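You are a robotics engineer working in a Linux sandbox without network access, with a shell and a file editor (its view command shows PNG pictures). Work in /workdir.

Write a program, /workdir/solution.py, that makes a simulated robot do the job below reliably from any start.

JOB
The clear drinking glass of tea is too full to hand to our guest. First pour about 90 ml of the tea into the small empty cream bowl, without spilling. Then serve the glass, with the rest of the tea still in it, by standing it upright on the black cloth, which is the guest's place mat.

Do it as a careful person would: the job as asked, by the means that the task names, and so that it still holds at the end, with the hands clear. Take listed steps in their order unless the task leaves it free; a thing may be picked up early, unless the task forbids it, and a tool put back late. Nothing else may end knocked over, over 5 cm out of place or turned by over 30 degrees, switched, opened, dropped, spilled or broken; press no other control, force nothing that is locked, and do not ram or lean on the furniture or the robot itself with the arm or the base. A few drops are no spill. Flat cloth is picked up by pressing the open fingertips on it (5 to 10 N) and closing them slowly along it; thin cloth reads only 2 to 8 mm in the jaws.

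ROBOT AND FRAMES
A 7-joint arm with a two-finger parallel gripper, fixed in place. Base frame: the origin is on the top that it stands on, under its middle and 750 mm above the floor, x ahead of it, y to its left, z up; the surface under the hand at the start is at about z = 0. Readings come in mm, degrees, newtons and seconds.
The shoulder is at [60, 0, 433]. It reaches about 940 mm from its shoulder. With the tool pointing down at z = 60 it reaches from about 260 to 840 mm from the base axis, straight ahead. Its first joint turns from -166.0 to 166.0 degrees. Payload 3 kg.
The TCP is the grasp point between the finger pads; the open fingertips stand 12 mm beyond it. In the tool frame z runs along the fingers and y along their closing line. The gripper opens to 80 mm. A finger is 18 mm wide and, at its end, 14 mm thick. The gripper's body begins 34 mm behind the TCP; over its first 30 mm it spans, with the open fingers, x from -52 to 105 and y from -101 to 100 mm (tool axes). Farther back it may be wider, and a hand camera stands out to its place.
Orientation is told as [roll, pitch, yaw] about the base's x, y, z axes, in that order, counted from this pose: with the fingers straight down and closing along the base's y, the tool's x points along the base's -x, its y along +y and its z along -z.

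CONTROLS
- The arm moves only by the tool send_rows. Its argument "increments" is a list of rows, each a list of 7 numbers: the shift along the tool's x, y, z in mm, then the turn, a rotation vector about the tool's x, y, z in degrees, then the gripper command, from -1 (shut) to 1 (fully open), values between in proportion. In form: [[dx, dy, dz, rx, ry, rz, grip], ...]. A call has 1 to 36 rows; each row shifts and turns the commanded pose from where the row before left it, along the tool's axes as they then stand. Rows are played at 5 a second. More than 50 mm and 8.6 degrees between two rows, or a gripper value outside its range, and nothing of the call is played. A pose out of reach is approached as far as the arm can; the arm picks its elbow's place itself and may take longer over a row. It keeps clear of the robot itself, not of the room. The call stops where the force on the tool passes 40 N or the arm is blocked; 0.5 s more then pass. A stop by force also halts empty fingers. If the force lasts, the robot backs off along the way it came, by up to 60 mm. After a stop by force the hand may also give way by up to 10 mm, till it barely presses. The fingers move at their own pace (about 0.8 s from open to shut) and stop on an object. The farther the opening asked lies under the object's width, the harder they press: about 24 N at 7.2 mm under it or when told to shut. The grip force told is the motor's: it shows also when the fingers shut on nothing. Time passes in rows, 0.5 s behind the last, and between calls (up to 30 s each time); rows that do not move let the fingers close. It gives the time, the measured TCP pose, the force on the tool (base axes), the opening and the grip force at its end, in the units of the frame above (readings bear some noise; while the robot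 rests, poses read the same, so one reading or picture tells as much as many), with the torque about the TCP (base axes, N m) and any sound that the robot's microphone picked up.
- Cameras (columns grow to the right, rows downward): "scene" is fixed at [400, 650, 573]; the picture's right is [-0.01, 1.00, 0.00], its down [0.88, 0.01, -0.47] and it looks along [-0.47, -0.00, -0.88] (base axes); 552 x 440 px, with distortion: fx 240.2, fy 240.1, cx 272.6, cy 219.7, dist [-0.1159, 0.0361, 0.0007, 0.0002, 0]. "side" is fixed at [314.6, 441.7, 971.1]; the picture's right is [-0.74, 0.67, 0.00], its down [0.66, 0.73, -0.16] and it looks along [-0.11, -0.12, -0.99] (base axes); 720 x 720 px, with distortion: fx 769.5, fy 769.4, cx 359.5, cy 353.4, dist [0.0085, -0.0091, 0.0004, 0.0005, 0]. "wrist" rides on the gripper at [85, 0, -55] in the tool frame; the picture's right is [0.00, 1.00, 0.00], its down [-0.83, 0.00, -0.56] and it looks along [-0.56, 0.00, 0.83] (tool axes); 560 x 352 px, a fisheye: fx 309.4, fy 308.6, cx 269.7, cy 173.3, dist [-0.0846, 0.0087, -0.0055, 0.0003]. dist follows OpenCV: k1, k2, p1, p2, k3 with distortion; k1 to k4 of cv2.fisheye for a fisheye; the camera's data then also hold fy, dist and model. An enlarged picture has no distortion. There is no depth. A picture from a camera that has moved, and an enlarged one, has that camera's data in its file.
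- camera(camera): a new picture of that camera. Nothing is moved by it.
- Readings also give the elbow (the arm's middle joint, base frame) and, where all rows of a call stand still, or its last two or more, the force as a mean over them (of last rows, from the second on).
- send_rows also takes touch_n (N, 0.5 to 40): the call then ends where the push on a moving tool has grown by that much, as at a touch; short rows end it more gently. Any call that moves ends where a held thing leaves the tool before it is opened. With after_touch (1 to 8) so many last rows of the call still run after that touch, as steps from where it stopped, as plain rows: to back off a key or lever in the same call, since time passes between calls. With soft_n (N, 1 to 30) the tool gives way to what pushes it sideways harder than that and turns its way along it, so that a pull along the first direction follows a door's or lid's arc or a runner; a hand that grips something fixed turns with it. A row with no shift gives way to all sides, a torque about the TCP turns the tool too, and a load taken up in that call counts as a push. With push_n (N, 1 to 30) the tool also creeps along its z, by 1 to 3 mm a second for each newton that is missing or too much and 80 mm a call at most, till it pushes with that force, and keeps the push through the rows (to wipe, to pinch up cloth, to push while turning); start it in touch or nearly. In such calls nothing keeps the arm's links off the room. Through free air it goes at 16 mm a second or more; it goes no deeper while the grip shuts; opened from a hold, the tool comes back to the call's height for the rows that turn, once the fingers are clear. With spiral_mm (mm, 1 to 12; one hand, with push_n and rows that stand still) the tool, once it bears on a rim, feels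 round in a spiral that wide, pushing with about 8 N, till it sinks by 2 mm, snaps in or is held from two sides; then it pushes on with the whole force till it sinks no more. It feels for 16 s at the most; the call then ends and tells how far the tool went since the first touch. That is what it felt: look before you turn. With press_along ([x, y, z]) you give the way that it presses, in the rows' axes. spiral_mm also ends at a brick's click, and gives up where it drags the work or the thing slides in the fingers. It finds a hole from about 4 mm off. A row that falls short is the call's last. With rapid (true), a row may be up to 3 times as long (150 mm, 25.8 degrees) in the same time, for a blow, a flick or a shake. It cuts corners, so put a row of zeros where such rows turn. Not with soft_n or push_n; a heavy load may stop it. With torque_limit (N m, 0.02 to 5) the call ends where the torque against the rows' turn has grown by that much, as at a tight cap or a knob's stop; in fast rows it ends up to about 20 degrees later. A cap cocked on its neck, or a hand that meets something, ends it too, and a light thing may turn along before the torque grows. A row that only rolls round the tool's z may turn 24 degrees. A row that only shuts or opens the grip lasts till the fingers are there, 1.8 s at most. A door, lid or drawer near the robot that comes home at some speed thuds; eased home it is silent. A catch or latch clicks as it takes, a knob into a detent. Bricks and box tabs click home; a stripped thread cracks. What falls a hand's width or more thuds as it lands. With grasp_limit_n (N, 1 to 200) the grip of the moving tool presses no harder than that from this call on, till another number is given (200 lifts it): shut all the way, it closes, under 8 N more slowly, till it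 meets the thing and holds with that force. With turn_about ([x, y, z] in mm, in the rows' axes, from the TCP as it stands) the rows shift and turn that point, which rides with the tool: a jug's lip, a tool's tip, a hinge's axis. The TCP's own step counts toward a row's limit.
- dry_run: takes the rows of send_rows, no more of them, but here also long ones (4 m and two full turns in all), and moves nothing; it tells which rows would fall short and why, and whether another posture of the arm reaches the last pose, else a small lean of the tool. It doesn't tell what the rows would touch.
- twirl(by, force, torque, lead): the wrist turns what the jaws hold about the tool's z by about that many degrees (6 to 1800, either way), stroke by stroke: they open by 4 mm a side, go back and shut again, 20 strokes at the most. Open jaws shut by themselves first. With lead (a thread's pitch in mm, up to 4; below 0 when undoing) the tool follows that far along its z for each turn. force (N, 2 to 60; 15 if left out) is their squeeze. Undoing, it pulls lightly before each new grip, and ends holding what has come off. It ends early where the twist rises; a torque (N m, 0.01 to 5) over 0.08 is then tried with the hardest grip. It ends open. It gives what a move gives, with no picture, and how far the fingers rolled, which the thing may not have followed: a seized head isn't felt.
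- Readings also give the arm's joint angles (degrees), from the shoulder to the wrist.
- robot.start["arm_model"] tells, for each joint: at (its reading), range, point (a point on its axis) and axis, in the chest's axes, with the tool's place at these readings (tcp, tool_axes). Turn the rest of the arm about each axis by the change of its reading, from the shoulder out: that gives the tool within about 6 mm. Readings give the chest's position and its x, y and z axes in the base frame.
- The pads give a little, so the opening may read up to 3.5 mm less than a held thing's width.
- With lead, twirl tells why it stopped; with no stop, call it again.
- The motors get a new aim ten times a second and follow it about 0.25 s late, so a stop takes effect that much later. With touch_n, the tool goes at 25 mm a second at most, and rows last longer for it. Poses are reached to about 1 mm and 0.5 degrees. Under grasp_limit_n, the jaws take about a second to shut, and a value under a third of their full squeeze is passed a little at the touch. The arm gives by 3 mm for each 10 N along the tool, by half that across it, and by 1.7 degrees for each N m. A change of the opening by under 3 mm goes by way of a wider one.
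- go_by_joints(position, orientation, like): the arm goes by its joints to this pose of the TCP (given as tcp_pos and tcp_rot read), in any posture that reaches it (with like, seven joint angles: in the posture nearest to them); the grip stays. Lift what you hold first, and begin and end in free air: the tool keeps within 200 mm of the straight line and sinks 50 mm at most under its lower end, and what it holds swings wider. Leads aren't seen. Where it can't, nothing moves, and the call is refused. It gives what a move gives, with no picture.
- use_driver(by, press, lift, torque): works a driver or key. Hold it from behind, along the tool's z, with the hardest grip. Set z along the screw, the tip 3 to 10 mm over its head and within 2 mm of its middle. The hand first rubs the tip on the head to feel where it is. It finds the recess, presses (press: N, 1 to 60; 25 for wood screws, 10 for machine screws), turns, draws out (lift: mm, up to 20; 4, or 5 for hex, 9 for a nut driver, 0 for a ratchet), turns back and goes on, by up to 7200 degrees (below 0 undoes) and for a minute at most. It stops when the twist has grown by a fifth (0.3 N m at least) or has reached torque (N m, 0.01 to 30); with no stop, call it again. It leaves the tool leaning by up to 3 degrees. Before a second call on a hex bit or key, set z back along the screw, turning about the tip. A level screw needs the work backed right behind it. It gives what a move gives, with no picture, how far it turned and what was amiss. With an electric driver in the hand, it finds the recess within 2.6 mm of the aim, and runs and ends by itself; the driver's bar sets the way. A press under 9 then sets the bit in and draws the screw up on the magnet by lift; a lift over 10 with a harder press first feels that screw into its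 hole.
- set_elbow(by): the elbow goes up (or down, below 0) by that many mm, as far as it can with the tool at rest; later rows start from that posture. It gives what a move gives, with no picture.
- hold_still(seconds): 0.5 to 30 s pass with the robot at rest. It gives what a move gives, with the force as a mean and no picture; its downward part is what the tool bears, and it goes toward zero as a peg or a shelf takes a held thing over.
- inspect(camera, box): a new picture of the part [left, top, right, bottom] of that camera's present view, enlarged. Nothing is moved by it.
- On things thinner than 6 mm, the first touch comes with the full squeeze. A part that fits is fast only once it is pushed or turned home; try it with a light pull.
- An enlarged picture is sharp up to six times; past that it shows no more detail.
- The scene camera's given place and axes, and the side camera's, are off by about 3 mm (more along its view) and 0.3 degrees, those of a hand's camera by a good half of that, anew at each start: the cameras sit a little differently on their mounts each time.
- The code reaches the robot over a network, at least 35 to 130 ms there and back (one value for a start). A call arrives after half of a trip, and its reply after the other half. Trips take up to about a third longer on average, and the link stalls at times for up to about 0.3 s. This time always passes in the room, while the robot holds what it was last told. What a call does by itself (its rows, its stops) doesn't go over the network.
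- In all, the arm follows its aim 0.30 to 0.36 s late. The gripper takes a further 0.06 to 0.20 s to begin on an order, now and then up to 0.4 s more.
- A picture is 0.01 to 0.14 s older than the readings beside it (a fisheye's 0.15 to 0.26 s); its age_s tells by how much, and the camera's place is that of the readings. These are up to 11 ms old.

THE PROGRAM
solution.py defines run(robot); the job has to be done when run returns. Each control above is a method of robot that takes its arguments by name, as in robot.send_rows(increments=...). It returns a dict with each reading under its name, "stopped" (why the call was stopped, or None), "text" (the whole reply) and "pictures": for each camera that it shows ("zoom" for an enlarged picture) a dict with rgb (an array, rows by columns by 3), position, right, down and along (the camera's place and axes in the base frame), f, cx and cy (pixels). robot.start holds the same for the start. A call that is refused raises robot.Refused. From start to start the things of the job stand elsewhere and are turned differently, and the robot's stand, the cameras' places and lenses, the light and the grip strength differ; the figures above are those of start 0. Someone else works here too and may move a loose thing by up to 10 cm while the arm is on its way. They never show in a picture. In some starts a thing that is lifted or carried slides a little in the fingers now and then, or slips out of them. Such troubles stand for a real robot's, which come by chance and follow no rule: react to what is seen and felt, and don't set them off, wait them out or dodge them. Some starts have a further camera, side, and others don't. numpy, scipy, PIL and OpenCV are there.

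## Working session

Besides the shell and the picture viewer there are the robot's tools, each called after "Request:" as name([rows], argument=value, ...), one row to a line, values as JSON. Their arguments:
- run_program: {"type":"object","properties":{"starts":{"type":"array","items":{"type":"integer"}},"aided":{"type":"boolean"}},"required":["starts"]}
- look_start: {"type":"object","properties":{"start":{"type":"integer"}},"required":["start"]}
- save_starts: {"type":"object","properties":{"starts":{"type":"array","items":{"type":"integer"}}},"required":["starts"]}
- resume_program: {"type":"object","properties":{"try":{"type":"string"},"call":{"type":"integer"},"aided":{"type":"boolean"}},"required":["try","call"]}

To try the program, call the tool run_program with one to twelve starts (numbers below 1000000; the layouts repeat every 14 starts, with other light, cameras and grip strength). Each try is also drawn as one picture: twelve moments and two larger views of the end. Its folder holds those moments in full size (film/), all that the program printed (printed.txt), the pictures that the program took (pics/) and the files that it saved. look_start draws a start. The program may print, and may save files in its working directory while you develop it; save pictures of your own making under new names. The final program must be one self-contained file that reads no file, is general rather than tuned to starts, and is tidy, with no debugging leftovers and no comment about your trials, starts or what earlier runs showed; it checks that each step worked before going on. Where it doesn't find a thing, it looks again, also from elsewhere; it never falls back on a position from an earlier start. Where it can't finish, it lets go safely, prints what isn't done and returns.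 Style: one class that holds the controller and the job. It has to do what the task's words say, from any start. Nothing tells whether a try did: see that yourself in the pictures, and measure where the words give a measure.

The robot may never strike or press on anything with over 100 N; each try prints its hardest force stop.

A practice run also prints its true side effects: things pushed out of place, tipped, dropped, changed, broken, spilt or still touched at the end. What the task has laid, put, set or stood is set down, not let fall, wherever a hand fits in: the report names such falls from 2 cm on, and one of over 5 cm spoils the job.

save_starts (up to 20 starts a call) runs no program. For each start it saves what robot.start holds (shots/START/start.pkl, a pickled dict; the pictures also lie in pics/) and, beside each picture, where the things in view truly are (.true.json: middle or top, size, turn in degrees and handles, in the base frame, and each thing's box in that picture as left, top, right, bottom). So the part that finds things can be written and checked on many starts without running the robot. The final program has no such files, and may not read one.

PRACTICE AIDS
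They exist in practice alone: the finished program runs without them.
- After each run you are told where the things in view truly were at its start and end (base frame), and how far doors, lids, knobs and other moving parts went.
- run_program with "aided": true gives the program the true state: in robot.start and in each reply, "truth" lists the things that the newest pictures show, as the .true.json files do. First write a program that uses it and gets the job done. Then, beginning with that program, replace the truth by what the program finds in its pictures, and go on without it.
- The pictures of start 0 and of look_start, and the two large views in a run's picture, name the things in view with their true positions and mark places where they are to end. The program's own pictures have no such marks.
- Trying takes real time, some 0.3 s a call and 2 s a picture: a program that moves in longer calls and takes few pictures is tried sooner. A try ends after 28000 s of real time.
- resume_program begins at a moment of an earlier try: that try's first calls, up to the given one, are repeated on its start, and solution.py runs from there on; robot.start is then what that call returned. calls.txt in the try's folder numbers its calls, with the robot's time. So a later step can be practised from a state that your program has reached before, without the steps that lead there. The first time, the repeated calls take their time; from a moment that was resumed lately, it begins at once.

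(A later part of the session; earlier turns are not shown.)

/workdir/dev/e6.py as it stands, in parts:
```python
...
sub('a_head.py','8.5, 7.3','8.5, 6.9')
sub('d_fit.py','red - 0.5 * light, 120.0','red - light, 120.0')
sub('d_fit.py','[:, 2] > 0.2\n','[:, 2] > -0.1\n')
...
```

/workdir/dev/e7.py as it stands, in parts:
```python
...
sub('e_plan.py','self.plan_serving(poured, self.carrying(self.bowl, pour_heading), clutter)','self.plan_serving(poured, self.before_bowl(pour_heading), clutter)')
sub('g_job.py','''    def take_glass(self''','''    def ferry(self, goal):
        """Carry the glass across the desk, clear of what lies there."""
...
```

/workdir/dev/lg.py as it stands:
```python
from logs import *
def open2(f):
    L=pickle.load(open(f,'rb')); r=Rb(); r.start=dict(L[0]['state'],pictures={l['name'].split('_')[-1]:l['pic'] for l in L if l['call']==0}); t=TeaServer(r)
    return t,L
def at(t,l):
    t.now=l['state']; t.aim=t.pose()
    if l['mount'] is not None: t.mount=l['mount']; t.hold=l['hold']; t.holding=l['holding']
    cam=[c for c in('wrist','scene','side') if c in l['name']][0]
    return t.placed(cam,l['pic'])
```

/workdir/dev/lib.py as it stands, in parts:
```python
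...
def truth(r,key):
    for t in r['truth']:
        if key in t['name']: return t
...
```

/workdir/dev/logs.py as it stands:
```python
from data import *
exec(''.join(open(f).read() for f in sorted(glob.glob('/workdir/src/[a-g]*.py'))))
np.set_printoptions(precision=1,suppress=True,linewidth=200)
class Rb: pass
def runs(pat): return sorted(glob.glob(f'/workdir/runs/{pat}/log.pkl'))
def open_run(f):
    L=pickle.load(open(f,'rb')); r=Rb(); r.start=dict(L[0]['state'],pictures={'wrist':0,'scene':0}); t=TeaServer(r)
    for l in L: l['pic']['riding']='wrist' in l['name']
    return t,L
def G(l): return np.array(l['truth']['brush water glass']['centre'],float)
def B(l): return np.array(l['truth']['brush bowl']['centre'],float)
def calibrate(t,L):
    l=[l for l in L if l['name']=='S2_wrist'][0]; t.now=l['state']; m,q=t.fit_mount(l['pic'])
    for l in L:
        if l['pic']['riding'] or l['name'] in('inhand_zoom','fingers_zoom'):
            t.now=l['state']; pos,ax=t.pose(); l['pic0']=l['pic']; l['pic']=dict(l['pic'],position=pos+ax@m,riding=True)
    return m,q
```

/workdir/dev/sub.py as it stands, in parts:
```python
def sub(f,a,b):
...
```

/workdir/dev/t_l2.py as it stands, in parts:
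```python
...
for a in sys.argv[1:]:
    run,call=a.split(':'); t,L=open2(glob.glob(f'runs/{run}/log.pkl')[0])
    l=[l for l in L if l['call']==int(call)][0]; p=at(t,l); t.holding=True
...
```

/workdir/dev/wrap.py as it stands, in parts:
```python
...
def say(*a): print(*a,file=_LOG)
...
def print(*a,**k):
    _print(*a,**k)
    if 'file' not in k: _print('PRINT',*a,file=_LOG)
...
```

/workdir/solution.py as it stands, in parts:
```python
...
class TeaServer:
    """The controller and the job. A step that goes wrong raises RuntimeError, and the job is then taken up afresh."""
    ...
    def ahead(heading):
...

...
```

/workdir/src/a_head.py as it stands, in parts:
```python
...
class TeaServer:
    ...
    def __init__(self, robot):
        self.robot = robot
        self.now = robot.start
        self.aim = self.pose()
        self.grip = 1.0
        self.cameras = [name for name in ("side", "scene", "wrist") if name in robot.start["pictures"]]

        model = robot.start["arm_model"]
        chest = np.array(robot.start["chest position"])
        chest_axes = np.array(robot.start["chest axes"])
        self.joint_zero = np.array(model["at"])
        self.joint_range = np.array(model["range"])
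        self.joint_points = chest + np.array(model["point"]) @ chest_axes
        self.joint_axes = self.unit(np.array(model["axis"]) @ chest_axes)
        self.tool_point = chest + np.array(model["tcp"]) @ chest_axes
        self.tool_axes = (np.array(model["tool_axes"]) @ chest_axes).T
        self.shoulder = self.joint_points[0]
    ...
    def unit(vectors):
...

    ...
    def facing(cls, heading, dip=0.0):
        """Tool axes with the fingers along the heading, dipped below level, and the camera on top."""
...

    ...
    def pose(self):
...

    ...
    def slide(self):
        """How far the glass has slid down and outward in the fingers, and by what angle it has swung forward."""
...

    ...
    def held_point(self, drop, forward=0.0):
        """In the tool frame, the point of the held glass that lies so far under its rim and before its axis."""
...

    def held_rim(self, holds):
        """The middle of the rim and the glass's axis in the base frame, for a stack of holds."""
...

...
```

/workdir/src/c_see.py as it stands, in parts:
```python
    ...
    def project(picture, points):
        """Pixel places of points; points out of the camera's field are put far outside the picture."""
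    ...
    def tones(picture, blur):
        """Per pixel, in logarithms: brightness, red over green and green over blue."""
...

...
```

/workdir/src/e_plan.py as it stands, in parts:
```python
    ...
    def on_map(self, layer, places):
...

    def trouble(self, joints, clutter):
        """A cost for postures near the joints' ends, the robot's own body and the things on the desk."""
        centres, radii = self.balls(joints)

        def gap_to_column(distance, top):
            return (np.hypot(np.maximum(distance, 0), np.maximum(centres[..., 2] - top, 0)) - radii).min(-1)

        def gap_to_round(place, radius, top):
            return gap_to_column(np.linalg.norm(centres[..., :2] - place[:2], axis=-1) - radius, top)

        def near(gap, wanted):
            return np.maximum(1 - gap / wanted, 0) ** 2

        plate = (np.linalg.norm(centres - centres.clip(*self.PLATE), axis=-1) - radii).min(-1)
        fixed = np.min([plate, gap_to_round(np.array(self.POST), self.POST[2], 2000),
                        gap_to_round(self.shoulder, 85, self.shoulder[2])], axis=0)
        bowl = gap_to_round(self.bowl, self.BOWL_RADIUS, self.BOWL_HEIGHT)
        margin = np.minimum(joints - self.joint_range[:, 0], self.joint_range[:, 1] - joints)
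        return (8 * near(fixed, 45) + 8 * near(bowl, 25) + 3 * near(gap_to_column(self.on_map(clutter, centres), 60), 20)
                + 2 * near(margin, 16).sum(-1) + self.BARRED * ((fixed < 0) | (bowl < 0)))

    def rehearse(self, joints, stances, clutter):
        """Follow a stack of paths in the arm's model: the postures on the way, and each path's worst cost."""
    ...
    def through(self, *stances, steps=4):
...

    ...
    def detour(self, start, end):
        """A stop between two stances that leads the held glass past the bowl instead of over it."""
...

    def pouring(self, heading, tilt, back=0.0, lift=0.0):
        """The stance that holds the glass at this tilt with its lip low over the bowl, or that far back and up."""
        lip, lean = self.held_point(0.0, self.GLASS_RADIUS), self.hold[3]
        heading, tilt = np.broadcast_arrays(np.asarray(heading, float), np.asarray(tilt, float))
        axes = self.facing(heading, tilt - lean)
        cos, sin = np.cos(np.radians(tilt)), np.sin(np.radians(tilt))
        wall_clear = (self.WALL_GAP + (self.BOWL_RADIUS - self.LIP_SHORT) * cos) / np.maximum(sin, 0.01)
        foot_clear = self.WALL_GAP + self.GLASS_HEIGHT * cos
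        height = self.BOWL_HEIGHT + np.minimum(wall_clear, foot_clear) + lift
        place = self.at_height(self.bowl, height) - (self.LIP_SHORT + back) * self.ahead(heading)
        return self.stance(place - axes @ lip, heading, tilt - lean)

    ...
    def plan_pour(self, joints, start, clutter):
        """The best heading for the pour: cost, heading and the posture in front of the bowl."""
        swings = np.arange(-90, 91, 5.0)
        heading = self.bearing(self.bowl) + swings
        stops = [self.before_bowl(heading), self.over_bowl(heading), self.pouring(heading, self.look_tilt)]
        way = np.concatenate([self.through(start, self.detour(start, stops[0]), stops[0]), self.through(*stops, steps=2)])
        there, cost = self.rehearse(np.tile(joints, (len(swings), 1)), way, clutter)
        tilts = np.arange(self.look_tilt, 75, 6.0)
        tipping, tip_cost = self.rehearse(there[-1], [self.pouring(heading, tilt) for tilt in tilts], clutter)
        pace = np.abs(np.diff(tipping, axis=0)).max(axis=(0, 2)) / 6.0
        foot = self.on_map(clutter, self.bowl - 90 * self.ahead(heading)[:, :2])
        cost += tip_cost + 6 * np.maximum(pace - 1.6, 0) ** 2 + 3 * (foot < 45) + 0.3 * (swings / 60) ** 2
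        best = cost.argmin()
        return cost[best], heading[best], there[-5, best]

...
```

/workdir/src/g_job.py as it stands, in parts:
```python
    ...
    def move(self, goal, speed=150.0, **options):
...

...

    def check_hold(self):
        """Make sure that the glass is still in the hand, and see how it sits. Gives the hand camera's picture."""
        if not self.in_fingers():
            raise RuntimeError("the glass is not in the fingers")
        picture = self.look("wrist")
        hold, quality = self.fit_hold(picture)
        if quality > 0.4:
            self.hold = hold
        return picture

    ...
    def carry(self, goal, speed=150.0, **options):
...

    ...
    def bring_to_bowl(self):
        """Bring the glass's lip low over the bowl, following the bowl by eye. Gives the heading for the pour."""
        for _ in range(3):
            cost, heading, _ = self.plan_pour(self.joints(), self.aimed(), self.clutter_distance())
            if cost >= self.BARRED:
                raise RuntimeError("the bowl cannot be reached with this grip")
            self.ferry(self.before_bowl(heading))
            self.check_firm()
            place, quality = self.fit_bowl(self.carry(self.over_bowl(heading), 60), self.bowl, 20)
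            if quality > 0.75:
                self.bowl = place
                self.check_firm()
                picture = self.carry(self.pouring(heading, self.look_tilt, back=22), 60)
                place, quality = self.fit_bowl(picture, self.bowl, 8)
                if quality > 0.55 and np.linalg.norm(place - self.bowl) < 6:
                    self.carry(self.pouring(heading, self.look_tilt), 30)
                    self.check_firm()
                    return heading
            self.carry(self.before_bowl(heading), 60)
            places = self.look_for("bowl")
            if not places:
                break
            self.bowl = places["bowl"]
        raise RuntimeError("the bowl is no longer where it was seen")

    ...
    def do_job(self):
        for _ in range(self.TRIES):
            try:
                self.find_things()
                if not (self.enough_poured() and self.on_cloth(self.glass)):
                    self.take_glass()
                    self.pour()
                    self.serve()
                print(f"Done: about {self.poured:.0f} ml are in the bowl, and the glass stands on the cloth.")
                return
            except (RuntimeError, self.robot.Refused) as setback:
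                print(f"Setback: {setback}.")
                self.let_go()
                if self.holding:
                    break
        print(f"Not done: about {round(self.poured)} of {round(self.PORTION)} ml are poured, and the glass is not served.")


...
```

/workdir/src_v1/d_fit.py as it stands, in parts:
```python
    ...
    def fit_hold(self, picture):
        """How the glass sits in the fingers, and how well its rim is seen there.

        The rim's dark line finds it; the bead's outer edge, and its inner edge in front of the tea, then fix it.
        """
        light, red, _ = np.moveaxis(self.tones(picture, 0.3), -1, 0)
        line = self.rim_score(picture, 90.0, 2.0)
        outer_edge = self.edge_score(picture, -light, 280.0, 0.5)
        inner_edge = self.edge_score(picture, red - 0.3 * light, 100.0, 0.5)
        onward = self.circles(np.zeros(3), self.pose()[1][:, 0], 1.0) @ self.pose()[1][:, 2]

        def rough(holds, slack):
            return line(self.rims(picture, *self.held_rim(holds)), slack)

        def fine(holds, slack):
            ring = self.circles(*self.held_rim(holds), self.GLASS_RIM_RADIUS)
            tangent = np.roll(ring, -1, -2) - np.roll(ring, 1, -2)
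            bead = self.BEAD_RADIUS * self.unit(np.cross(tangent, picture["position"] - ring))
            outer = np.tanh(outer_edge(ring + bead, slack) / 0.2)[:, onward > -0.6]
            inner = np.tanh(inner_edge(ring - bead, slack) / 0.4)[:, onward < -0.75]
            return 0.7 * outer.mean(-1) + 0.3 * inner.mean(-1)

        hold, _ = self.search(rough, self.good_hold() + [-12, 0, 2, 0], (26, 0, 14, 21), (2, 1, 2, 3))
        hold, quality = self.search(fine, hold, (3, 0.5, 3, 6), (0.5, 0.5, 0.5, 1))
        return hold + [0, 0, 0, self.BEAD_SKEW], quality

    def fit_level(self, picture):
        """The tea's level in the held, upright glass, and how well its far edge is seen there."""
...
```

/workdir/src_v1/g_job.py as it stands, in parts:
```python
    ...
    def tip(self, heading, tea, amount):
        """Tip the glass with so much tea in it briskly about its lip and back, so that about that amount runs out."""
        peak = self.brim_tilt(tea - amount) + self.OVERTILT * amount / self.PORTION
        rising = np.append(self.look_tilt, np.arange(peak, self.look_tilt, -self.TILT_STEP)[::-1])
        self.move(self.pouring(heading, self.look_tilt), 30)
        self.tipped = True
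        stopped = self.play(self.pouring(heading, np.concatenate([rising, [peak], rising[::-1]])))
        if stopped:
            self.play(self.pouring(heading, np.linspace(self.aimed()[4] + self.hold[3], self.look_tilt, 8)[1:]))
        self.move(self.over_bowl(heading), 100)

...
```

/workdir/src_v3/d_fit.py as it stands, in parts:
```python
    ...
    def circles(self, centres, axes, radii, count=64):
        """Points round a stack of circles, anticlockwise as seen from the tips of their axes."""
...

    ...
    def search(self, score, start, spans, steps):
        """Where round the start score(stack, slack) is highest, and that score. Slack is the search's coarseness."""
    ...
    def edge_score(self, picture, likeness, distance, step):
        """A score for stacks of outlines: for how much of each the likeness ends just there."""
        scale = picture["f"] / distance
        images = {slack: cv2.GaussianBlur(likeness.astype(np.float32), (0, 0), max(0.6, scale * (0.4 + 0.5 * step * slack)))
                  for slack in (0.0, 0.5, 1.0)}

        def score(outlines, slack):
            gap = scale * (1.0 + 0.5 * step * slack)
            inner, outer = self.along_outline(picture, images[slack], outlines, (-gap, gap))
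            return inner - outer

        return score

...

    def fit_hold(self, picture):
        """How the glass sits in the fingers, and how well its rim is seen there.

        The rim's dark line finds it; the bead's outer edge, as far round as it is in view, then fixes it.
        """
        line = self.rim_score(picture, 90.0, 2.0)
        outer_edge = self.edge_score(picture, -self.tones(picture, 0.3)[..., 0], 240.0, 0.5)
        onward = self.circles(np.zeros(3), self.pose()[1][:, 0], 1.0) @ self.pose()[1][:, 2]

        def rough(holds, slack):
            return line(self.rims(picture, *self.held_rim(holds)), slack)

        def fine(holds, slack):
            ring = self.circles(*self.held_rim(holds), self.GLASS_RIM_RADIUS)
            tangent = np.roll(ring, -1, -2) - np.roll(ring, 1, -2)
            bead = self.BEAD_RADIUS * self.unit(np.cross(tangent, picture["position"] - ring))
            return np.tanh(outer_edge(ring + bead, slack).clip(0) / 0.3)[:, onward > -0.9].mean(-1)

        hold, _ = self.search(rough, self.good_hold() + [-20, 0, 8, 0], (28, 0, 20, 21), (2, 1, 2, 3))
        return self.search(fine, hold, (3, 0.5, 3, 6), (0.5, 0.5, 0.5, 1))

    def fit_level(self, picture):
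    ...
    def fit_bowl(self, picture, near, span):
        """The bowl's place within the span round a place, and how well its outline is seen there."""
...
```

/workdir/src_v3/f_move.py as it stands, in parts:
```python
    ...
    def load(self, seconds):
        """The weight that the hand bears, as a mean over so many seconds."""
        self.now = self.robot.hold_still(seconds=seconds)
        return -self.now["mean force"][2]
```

View /workdir/dev/m.png

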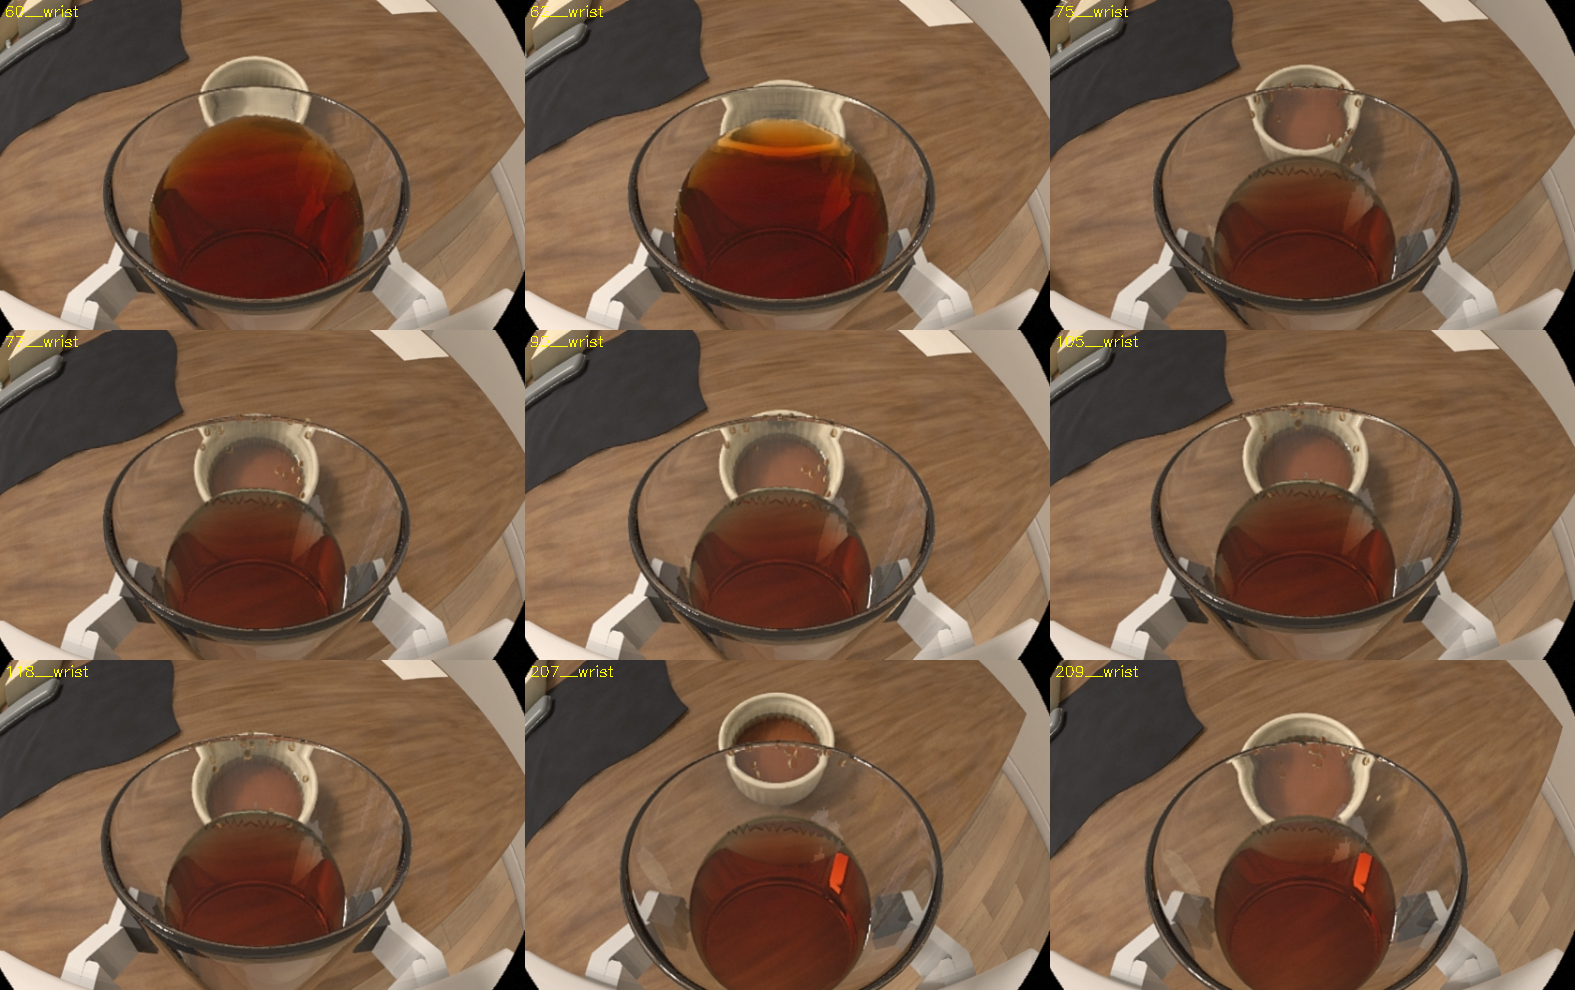

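```bash
cd /workdir; cat > dev/t_pool.py <<'E'
import re,glob,numpy as np
rows=[]
for f in sorted(glob.glob('runs/01[5-7]_*/log.txt')):
    H=[]; 
    lines=open(f).read().split('\n')
    for i,l in enumerate(lines):
        if 'plan_posture' in l: H=[]
        m=re.search(r'#(\d+) fit_hold -> \(\[(.*?)\], ([\d.]+)\).*tilt ([\d.]+) true (\d+)',l)
        if m:
            h=np.array(eval(m.group(2))); H.append((h,float(m.group(3)),float(m.group(4)),int(m.group(5))))
        if 'brim_tilt' in l and H and H[-1][2]>15:
            h,q,t,tr=H[-1]; out=[t-tr]
            for r in (1.0,1.5,2.0):
                al=[x[0][3] for x in H if np.linalg.norm(x[0][[0,2]]-h[[0,2]])<r]
                out.append(t+np.median(al)-h[3]-tr)
            # pooled axis offset
            def off(h): a=np.radians(h[3]); return -h[0]*np.sin(a)+h[2]*np.cos(a)
            for n in (3,5,99):
                o=np.median([off(x[0]) for x in H[-n:]])
                out.append(t+np.degrees((off(h)-o)/46)-tr)
            rows.append(out); print(f[5:17],np.round(out,1),[ (x[0][0],x[0][2],x[0][3],x[1]) for x in H[-3:]] if abs(out[0])>1.2 else '')
rows=np.array(rows); print(rows.mean(0).round(2),rows.std(0).round(2),np.abs(rows).max(0).round(1))
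E
python dev/t_pool.py | sed 's/np.float64//g'
```

```text
015_start104 [-0.5 -0.1 -0.1 -0.1 -0.2 -0.3 -0.3] 
015_start13/ [0.6 0.3 0.3 0.6 0.  0.3 0.3] 
015_start13/ [-0.5 -0.7 -0.7 -0.7 -0.5  1.8  1.8] 
015_start140 [0.2 0.5 1.3 1.3 0.2 0.2 0.2] 
015_start144 [-0.7 -0.7 -0.7  0.3 -0.7 -0.1 -0.1] 
015_start146 [-0.9 -0.9 -0.9 -0.9 -0.9 -1.  -1. ] 
015_start149 [0.9 1.  1.  1.  0.9 1.1 1.1] 
016_start150 [ 0.4 -0.1 -0.1 -0.1  0.4  0.1 -0. ] 
016_start151 [-1.3 -1.3 -1.1 -0.5 -1.3 -1.5 -1.6] [((45.0), (-2.2), (-15.0), 0.93), ((45.1), (-2.1), (-15.2), 0.96), ((45.0), (-2.2), (-15.2), 0.97)]
016_start152 [-0.4  0.2  0.5  0.5  0.1 -0.4 -0.5] 
016_start153 [0.1 0.7 0.7 0.7 0.3 0.5 2.5] 
016_start154 [-2.1 -2.1 -0.9 -0.9 -2.1 -2.2 -2.3] [((44.9), (-1.8), (-13.9), 0.93), ((44.8), (-1.7), (-14.3), 0.95), ((44.5), (-2.9), (-15.8), 0.89)]
016_start155 [0.4 0.1 0.1 0.1 0.4 2.6 3.4] 
016_start156 [-0.4 -0.4 -0.4  0.5 -0.3 -0.   1.3] 
016_start157 [-1.9 -1.2 -0.4 -0.4 -1.4 -1.7 -1.6] [((44.9), (-0.8), (-14.6), 0.93), ((44.8), (-1.0), (-15.0), 0.93), ((44.6), (-1.1), (-15.7), 0.83)]
016_start158 [-0.5 -0.5 -0.5 -0.5  0.1  0.1  1. ] 
016_start159 [0.  0.  0.3 0.3 0.  2.4 2.4] 
017_start144 [0.4 0.4 0.1 0.1 0.6 0.6 0.8] 
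017_start150 [3.4 0.3 0.3 0.3 0.  0.4 1.7] [((46.7), (7.0), (-5.4), 0.85), ((46.8), (7.1), (-5.4), 0.85), ((46.5), (6.8), (-2.3), 0.73)]
017_start150 [0.1 0.1 0.1 0.1 0.2 0.2 0.4] 
017_start150 [-0.1 -0.5 -0.5 -0.5 -0.3 -0.6 -0.5] 
017_start154 [-0.2  0.1  0.1  0.1 -0.2  0.   0.1] 
017_start159 [-1.2 -0.7 -0.7 -0.7 -1.1 -1.1 -0.8] 
017_start160 [0.  0.1 0.1 0.3 0.1 0.2 2.6] 
017_start161 [-0.2 -0.  -0.   0.4 -0.1  2.6  2.6] 
017_start162 [0.2 1.  1.  1.  0.9 1.  3.1] 
017_start162 [0.4 0.4 0.4 0.4 0.5 0.5 0.8] 
017_start163 [-1.8 -1.8 -1.8 -3.6 -1.9 -1.8 -1.6] [((46.8), (4.2), (-9.2), 0.9), ((46.8), (4.3), (-9.2), 0.89), ((46.2), (2.1), (-11.9), 0.77)]
017_start168 [-0.9 -1.1 -1.1 -0.9 -1.1 -1.2 -1.8] 
017_start169 [-1.2 -0.9 -0.9 -0.9 -1.  -1.  -1. ] 
[-0.26 -0.26 -0.15 -0.09 -0.27  0.06  0.43] [1.01 0.75 0.7  0.89 0.76 1.22 1.55] [3.4 2.1 1.8 3.6 2.1 2.6 3.4]
```

```bash
cd /workdir; cat > dev/t_h9.py <<'E'
import sys; sys.path.insert(0,'dev')
from lg import *
import re
def fine_fn(self,picture):
    outer_edge = self.edge_score(picture, -self.tones(picture, 0.3)[..., 0], 240.0, 0.5)
    onward = self.circles(np.zeros(3), self.pose()[1][:, 0], 1.0) @ self.pose()[1][:, 2]
    def fine(holds, slack):
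        ring = self.circles(*self.held_rim(holds), self.GLASS_RIM_RADIUS)
        tangent = np.roll(ring, -1, -2) - np.roll(ring, 1, -2)
        bead = self.BEAD_RADIUS * self.unit(np.cross(tangent, picture["position"] - ring))
        return np.tanh(outer_edge(ring + bead, slack).clip(0) / 0.3)[:, onward > -0.9].mean(-1)
    return fine
ims=[]
for run in ('017_start150','017_start163','016_start154','016_start157'):
    txt=open(f'runs/{run}/log.txt').read()
    c=[int(m.group(1)) for m in re.finditer(r'#(\d+) fit_hold.*\n(?:.*MOVED.*\n)*.*brim_tilt',txt)][0]
    t,L=open2(f'runs/{run}/log.pkl'); l=[l for l in L if l['call']==c][0]; p=at(t,l); f=fine_fn(t,p)
    h,q=t.fit_hold(p); h2,q2=t.search(f,t.hold,(1,0.5,1,2),(0.5,0.5,0.5,1))
    print(run,c,'prev',t.hold,f(t.hold[None],0.0),'new',h,round(q,2),'from prev',h2,round(q2,2))
    im=cv2.resize(p['rgb'][...,::-1],None,fx=1.5,fy=1.5,interpolation=cv2.INTER_CUBIC)
    for hh,col in((t.hold,(0,255,0)),(h,(255,0,255))):
        for u in t.project(p,t.circles(*t.held_rim(hh),t.GLASS_RADIUS+0.6)): cv2.circle(im,tuple(np.rint((u+.5)*1.5-.5).astype(int)),1,col,-1)
    ims.append(im[60:,80:-80])
cv2.imwrite('dev/m.png',np.vstack([np.hstack(ims[:2]),np.hstack(ims[2:])]))
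E
python dev/t_h9.py
```

```text
017_start150 64 prev [46.8  0.2  7.1 -5.4] [0.6] new [46.5  0.2  6.8 -2.3] 0.73 from prev [46.5  0.2  6.8 -2.3] 0.73
017_start163 36 prev [46.8  0.2  4.3 -9.2] [0.7] new [ 46.2   0.2   2.1 -11.9] 0.77 from prev [46.8  0.1  4.2 -9.7] 0.76
016_start154 31 prev [ 44.8   0.3  -1.7 -14.3] [0.9] new [ 44.5   0.2  -2.9 -15.8] 0.89 from prev [ 44.5   0.2  -2.9 -15.8] 0.89
016_start157 61 prev [ 44.8   0.3  -1.  -15. ] [0.8] new [ 44.6   0.3  -1.1 -15.7] 0.83 from prev [ 44.5   0.3  -1.1 -15.7] 0.83
```

View /workdir/dev/m.png

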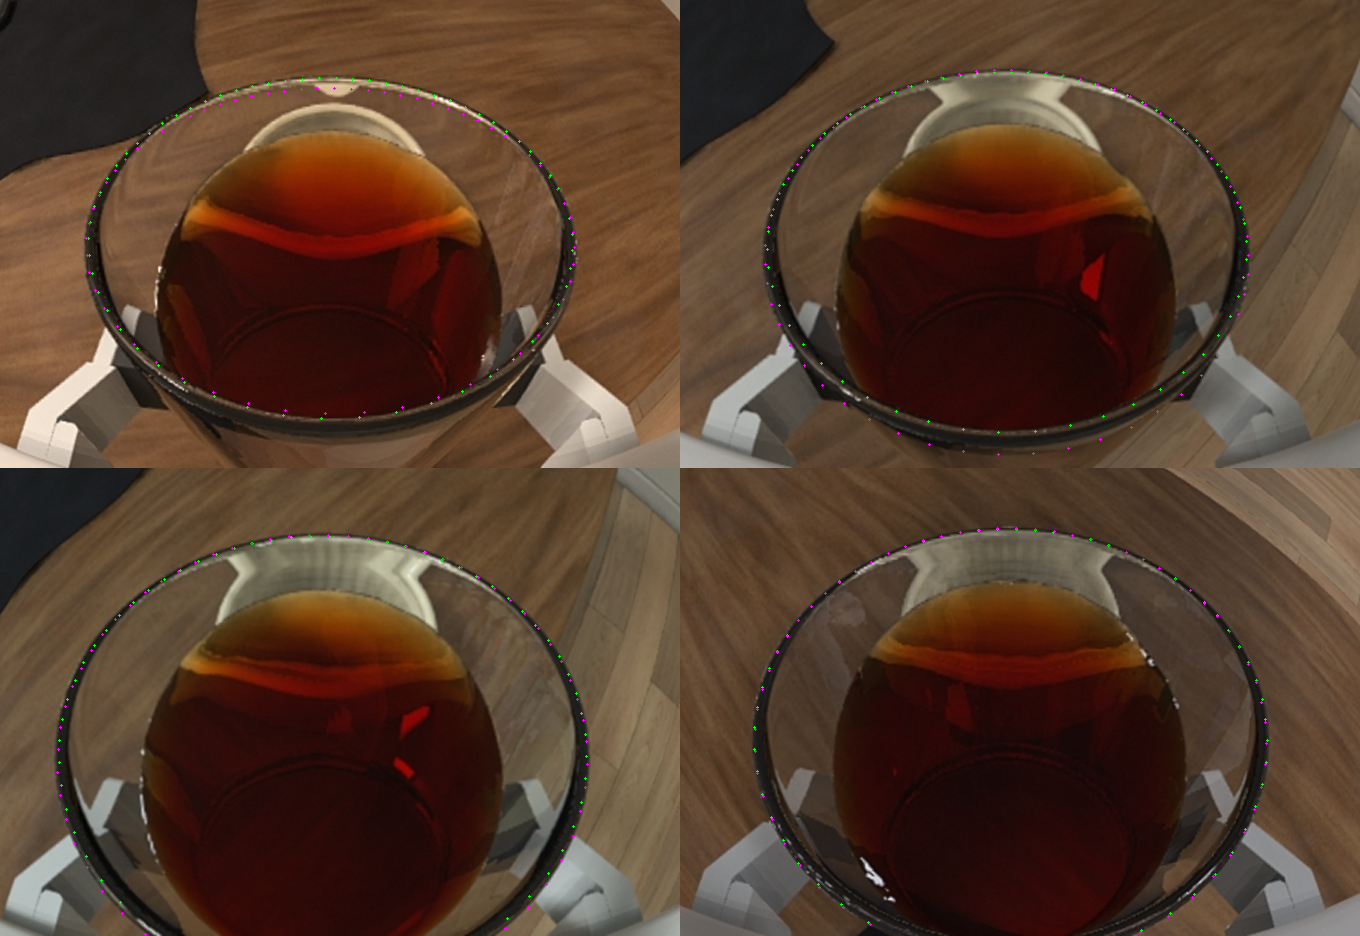

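```bash
cd /workdir; cat > dev/t_h10.py <<'E'
import sys; sys.path.insert(0,'dev')
from lg import *
import re
src=open('dev/t_h9.py').read(); exec(src[src.index('def fine_fn'):src.index('ims=[]')])
for f in runs('01[5-7]_*'):
    txt=open(f.replace('.pkl','.txt')).read()
    ms=[m for m in re.finditer(r'#(\d+) fit_hold -> \(\[(.*?)\], ([\d.]+)\).*tilt ([\d.]+) true (\d+)\n(?:.*MOVED.*\n|.*fit_bowl.*\n)*.*brim_tilt',txt)]
    t,L=open2(f)
    for m in ms:
        c=int(m.group(1)); l=[l for l in L if l['call']==c][0]; p=at(t,l); fn=fine_fn(t,p); h=np.array(eval(m.group(2)))
        sight=t.facing(0.0,25-t.hold[3])@(t.held_point(0.0,t.GLASS_RADIUS)-t.mount)
        print(f.split('/')[-2],c,'gain %.2f'%(float(m.group(3))-fn(t.hold[None],0.0)[0]),'err prev %.1f new %.1f'%(float(m.group(4))-h[3]+t.hold[3]-int(m.group(5)),float(m.group(4))-int(m.group(5))),'slide',np.array(t.slide()),'reach %.0f'%(88*sight[0]/-sight[2]),re.findall(r'#(?:%d|%d) fit_bowl -> \(.*\], ([\d.]+)'%(c,c-2),txt))
E
python dev/t_h10.py
```

```text
015_start104 30 gain 0.25 err prev -0.1 new -0.5 slide [-1.3  2.4  0. ] reach 58 ['0.99', '0.99']
015_start13 61 gain 0.32 err prev 2.1 new 0.6 slide [-1.6  5.5  4.4] reach 69 ['1.00', '0.87']
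015_start13 170 gain 0.30 err prev -0.9 new -0.5 slide [0.5 8.  1.4] reach 62 ['1.00', '1.00']
015_start140 30 gain 0.20 err prev 2.0 new 0.2 slide [-2.   1.1  1.6] reach 57 ['1.00', '1.00']
015_start144 70 gain 0.13 err prev 1.3 new -0.7 slide [7.3 3.7 8.1] reach 64 ['1.00', '1.00']
015_start146 30 gain 0.31 err prev -1.8 new -0.9 slide [ 0.4  2.7 -1.5] reach 54 ['0.99', '0.99']
015_start149 30 gain 0.24 err prev 1.1 new 0.9 slide [-1.   1.1  1. ] reach 58 ['0.99', '1.00']
016_start150 65 gain 0.01 err prev 0.0 new 0.4 slide [-1.   3.  -0.4] reach 56 ['1.00']
016_start151 31 gain 0.03 err prev -1.3 new -1.3 slide [-0.5  3.3 -1.2] reach 56 ['1.00']
016_start152 31 gain 0.18 err prev 0.2 new -0.4 slide [ 0.1  2.  -0.1] reach 57 ['0.99']
016_start153 31 gain 0.02 err prev 0.6 new 0.1 slide [2.8 8.3 2.2] reach 58 ['1.00']
016_start154 31 gain 0.03 err prev -0.6 new -2.1 slide [-0.3  2.9 -0.3] reach 57 ['1.00']
016_start155 102 gain 0.01 err prev -0.2 new 0.4 slide [ 7.7  6.9 -0. ] reach 52 ['0.99']
016_start156 31 gain 0.01 err prev -0.5 new -0.4 slide [ 0.7  5.  -2.2] reach 53 ['1.00']
016_start157 61 gain 0.01 err prev -1.2 new -1.9 slide [ 0.1  4.2 -1. ] reach 57 ['1.00']
016_start158 33 gain -0.05 err prev 0.2 new -0.5 slide [1.1 4.2 0.7] reach 56 ['1.00']
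016_start159 65 gain 0.45 err prev 0.6 new 0.0 slide [ 5.6  5.4 -1.7] reach 50 ['1.00']
017_start144 84 gain 0.02 err prev -1.1 new 0.4 slide [1.1 3.1 2.7] reach 61 ['0.98']
017_start150 64 gain 0.11 err prev 0.3 new 3.4 slide [-2.3  5.   8.6] reach 75 ['0.68']
017_start150 92 gain 0.02 err prev 0.2 new 0.1 slide [-2.3  4.9  8.7] reach 75 ['0.60']
017_start150 211 gain 0.02 err prev -1.0 new -0.1 slide [-0.8  3.3 -1. ] reach 55 ['1.00']
017_start154 36 gain -0.00 err prev -0.2 new -0.2 slide [ 0.4  3.2 -0.4] reach 56 ['0.99']
017_start159 36 gain 0.02 err prev -0.9 new -1.2 slide [-0.1  3.8 -0.7] reach 56 ['0.99']
017_start160 74 gain -0.00 err prev 0.0 new 0.0 slide [ 1.4  5.5 -0.5] reach 56 ['0.99']
017_start161 83 gain 0.02 err prev 0.1 new -0.2 slide [ 0.4  5.5 -0.3] reach 54 ['0.99']
017_start162 36 gain 0.07 err prev 1.1 new 0.2 slide [0.7 5.9 2.8] reach 62 ['0.99']
017_start162 95 gain 0.02 err prev 0.9 new 0.4 slide [0.  4.5 2.9] reach 62 ['0.99']
017_start163 36 gain 0.05 err prev 0.9 new -1.8 slide [-2.   5.2  4.8] reach 68 ['0.95']
017_start168 36 gain 0.00 err prev -1.1 new -0.9 slide [-1.   2.8 -0.8] reach 56 ['0.99']
017_start169 36 gain 0.04 err prev -1.0 new -1.2 slide [ 1.2  3.  -1.1] reach 52 ['1.00']
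```

```bash
cd /workdir; python - <<'E'
import sys; sys.path.insert(0,'dev')
from sub import sub
sub('d_fit.py','''    def fit_hold(self, picture):
        """How the glass sits in the fingers, and how well its rim is seen there.

        The rim's dark line finds it; the bead's outer edge, as far round as it is in view, then fixes it.
        """''','''    def fit_hold(self, picture, benefit):
        """How the glass sits in the fingers, and how well its rim is seen there.

        The rim's dark line finds it; the bead's outer edge, as far round as it is in view, then fixes it.
        The known hold stands unless another one fits better by more than the benefit of the doubt.
        """''')
sub('d_fit.py','''        return self.search(fine, hold, (3, 0.5, 3, 6), (0.5, 0.5, 0.5, 1))
''','''        hold, quality = self.search(fine, hold, (3, 0.5, 3, 6), (0.5, 0.5, 0.5, 1))
        known = fine(self.hold[None], 0.0)[0]
        return (hold, quality) if quality > known + benefit else (self.hold, known)
''')
sub('g_job.py','''    def check_hold(self):
''','''    def check_hold(self, benefit=0.0):
''')
sub('g_job.py','''self.fit_hold(picture)''','''self.fit_hold(picture, benefit)''')
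sub('g_job.py','''                picture = self.carry(self.pouring(heading, self.look_tilt, back=22), 60)
''','''                back = 22 + 2 * max(self.slide()[2], 0)
                picture = self.carry(self.pouring(heading, self.look_tilt, back), 60)
''')
sub('g_job.py','''                    self.carry(self.pouring(heading, self.look_tilt), 30)
''','''                    self.move(self.pouring(heading, self.look_tilt), 30)
                    # The bowl shines in the glass's rim here and makes it harder to read.
                    self.check_hold(benefit=0.15)
''')
E
grep -n "fit_hold" dev/*.py | grep -v "^dev/wrap" | cut -c1-100 | head; awk 'length>120{print FILENAME": "FNR": "length}' src/*.py; python dev/st.py 017 | cut -c1-220
```

```text
dev/sl.py:8:        m=re.search(r'fit_hold -> \(\[(.*?)\]',l)
dev/sm.py:5:        m=re.search(r'fit_hold -> \(\[(.*?)\], (.*?)\)(?:.*tilt (\S+) true (\S+))?',l)
dev/sm.py:9:        if 'brim_tilt' in l and 'fit_hold' in L[i-1]:
dev/st.py:18:        m=re.search(r'fit_hold -> \(\[(.*?)\], (.*?)\) +err \[(.*?)\] tilt (\S+) true (
dev/t_band.py:9:            S.append(dict(run=f.split('/')[-2],name=n,pic=p,state=l['state'],truth=G
dev/t_fit.py:10:            h,sc=t.fit_hold(p); t.hold=h; t.holding=True; rim,a=t.held_rim(h); e=(ri
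dev/t_h10.py:7:    ms=[m for m in re.finditer(r'#(\d+) fit_hold -> \(\[(.*?)\], ([\d.]+)\).*tilt ([\
dev/t_h6.py:8:    h,q=t.fit_hold(p); print(h,q)
dev/t_h7.py:9:    for a,b in re.findall(r'#(\d+) fit_hold -> \(\[(.*?)\]',txt):
dev/t_h9.py:16:    c=[int(m.group(1)) for m in re.finditer(r'#(\d+) fit_hold.*\n(?:.*MOVED.*\n)*.*br
src/d_fit.py: 59: 124
src/e_plan.py: 47: 121
src/e_plan.py: 132: 122
src/e_plan.py: 159: 122
src/g_job.py: 288: 123
z400 20 q [0.04 0.07 0.1  0.49 0.53 0.6 ] err [  5.5   7.1 191.7 199.9 211.2]
z260 17 q [0.7  0.71 0.71 0.71 0.72 0.73] err [1.4 1.4 1.5 1.6 2.1]
z140 17 q [0.61 0.62 0.63 0.65 0.66 0.67] err [0.9 1.  1.3 1.4 1.7]
z47_a 17 q [0.46 0.46 0.49 0.49 0.5  0.52] err [0.4 0.5 0.6 0.7 0.7]
z47_b 17 q [0.48 0.49 0.55 0.55 0.56 0.57] err [1.1 1.1 1.2 1.2 1.2]
after 20 q [0.05 0.06 0.13 0.32 0.35 0.45] err [  7.3   7.9 173.7 194.3 199.9]
P3 42 q [0.24 0.24 0.27 0.33 0.6  0.68] err [3.7 3.9 7.6 9.8 9.9]
hold q [0.59 0.6  0.61 0.61 0.62 0.63 0.66 0.66] err mean [0.65 0.27 0.93] sd [0.39 0.38 0.57]
tilt est-true [ 0.4  0.3 -0.1  0.3 -0.7  0.4  0.   0.3  3.4  0.6  0.9  0.6  0.5  0.1
  0.5  1.1  0.7  0.7  0.1  0.3 -0.3 -0.5 -0.1  0.  -0.9 -0.2 -0.7 -1.
 -1.2 -0.2  0.1  0.   1.1 -1.1  1.3  0.7  0.1 -0.2  0.8  1.1  0.2 -0.2
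  0.5  0.4  0.5  0.9 -1.8 -0.5 -1.1 -0.9 -0.6 -1.1 -1.2] 0.08113207547169819
```

```bash
cd /workdir; python - <<'E'
import sys; sys.path.insert(0,'dev')
from sub import sub
sub('d_fit.py','''        images = {slack: cv2.GaussianBlur(likeness.astype(np.float32), (0, 0), max(0.6, scale * (0.4 + 0.5 * step * slack)))
''','''        likeness = likeness.astype(np.float32)
        images = {slack: cv2.GaussianBlur(likeness, (0, 0), max(0.6, scale * (0.4 + 0.5 * step * slack)))
''')
sub('e_plan.py','''        return (8 * near(fixed, 45) + 8 * near(bowl, 25) + 3 * near(gap_to_column(self.on_map(clutter, centres), 60), 20)
                + 2 * near(margin, 16).sum(-1) + self.BARRED * ((fixed < 0) | (bowl < 0)))
''','''        things = gap_to_column(self.on_map(clutter, centres), 60)
        return (8 * near(fixed, 45) + 8 * near(bowl, 25) + 3 * near(things, 20) + 2 * near(margin, 16).sum(-1)
                + self.BARRED * ((fixed < 0) | (bowl < 0)))
''')
sub('e_plan.py','''        way = np.concatenate([self.through(start, self.detour(start, stops[0]), stops[0]), self.through(*stops, steps=2)])
        there, cost = self.rehearse(np.tile(joints, (len(swings), 1)), way, clutter)
''','''        there, cost = self.rehearse(np.tile(joints, (len(swings), 1)), self.route(start, stops), clutter)
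''')
sub('e_plan.py','''        way = np.concatenate([self.through(start, self.detour(start, stops[0]), stops[0]), self.through(*stops, steps=2)])
        _, cost = self.rehearse(np.tile(joints, (len(spots), 1)), way, clutter)
''','''        _, cost = self.rehearse(np.tile(joints, (len(spots), 1)), self.route(start, stops), clutter)
''')
sub('e_plan.py','''    def pouring(self, heading''','''    def route(self, start, stops):
        """Stances on the held glass's way across the desk to the first stop, and on through the others."""
        across = self.through(start, self.detour(start, stops[0]), stops[0])
        return np.concatenate([across, self.through(*stops, steps=2)])

    def pouring(self, heading''')
sub('g_job.py','''        print(f"Not done: about {round(self.poured)} of {round(self.PORTION)} ml are poured, and the glass is not served.")''',
'''        print(f"Not done: about {self.poured:.0f} of {self.PORTION:.0f} ml are poured; the glass is not served.")''')
sub('f_move.py','''        return -self.now["mean force"][2]

''','''        return -self.now["mean force"][2]
''')
E
cat dev/build.sh; tail -3 src/f_move.py | cat -A | tail -3; head -3 src/g_job.py | cat -A
cp dev/wrap.py dev/wrap_inj.py; cat >> dev/wrap_inj.py <<'E'

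_find=TeaServer.find_things; _serve=TeaServer.plan_serving; _S={'f':0,'s':0}
def find2(s):
    _find(s); _S['f']+=1
    rng=np.random.default_rng(int(s.glass[0]*10)%1000+_S['f']); a=rng.uniform(0,360)
    if _S['f']==1: s.glass=s.glass+rng.uniform(40,100)*s.ahead(a)[:2]; say('INJECT glass',s.glass)
    if _S['f']>=2 and not s.tipped: s.bowl=s.bowl+rng.uniform(30,100)*s.ahead(a)[:2]; say('INJECT bowl',s.bowl)
def serve2(s,*a):
    c,spot,h=_serve(s,*a)
    if not s.holding: return c,spot,h
    _S['s']+=1
    if _S['s']==1 and 'pen case' in s.robot.truth:
        p=np.array(s.robot.truth['pen case']['centre'][:2]); ax=s.ahead(s.robot.truth['pen case']['yaw'])[:2]
        spot=min([p+60*ax,p-60*ax],key=lambda q:np.linalg.norm(q-spot)); say('INJECT pen',spot)
    elif _S['s']==2: spot=s.glass+0.0; h=s.grasp_heading; say('INJECT off cloth',spot)
    return c,spot,h
TeaServer.find_things=find2; TeaServer.plan_serving=serve2
E
dev/build.sh dev/wrap_inj.py; python -c "import ast;ast.parse(open('solution.py').read())"; awk 'length>120{print FILENAME": "FNR": "length}' src/*.py
```

```text
#!/bin/bash
cd /workdir; cat src/[a-g]*.py "$@" > solution.py; python -m pyflakes solution.py 2>/dev/null | head; python -c "import ast;ast.parse(open('/workdir/solution.py').read())"
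        """The weight that the hand bears, as a mean over so many seconds."""$
        self.now = self.robot.hold_still(seconds=seconds)$
        return -self.now["mean force"][2]$
$
    # ------------------------------------------------------------------ finding$
$
```

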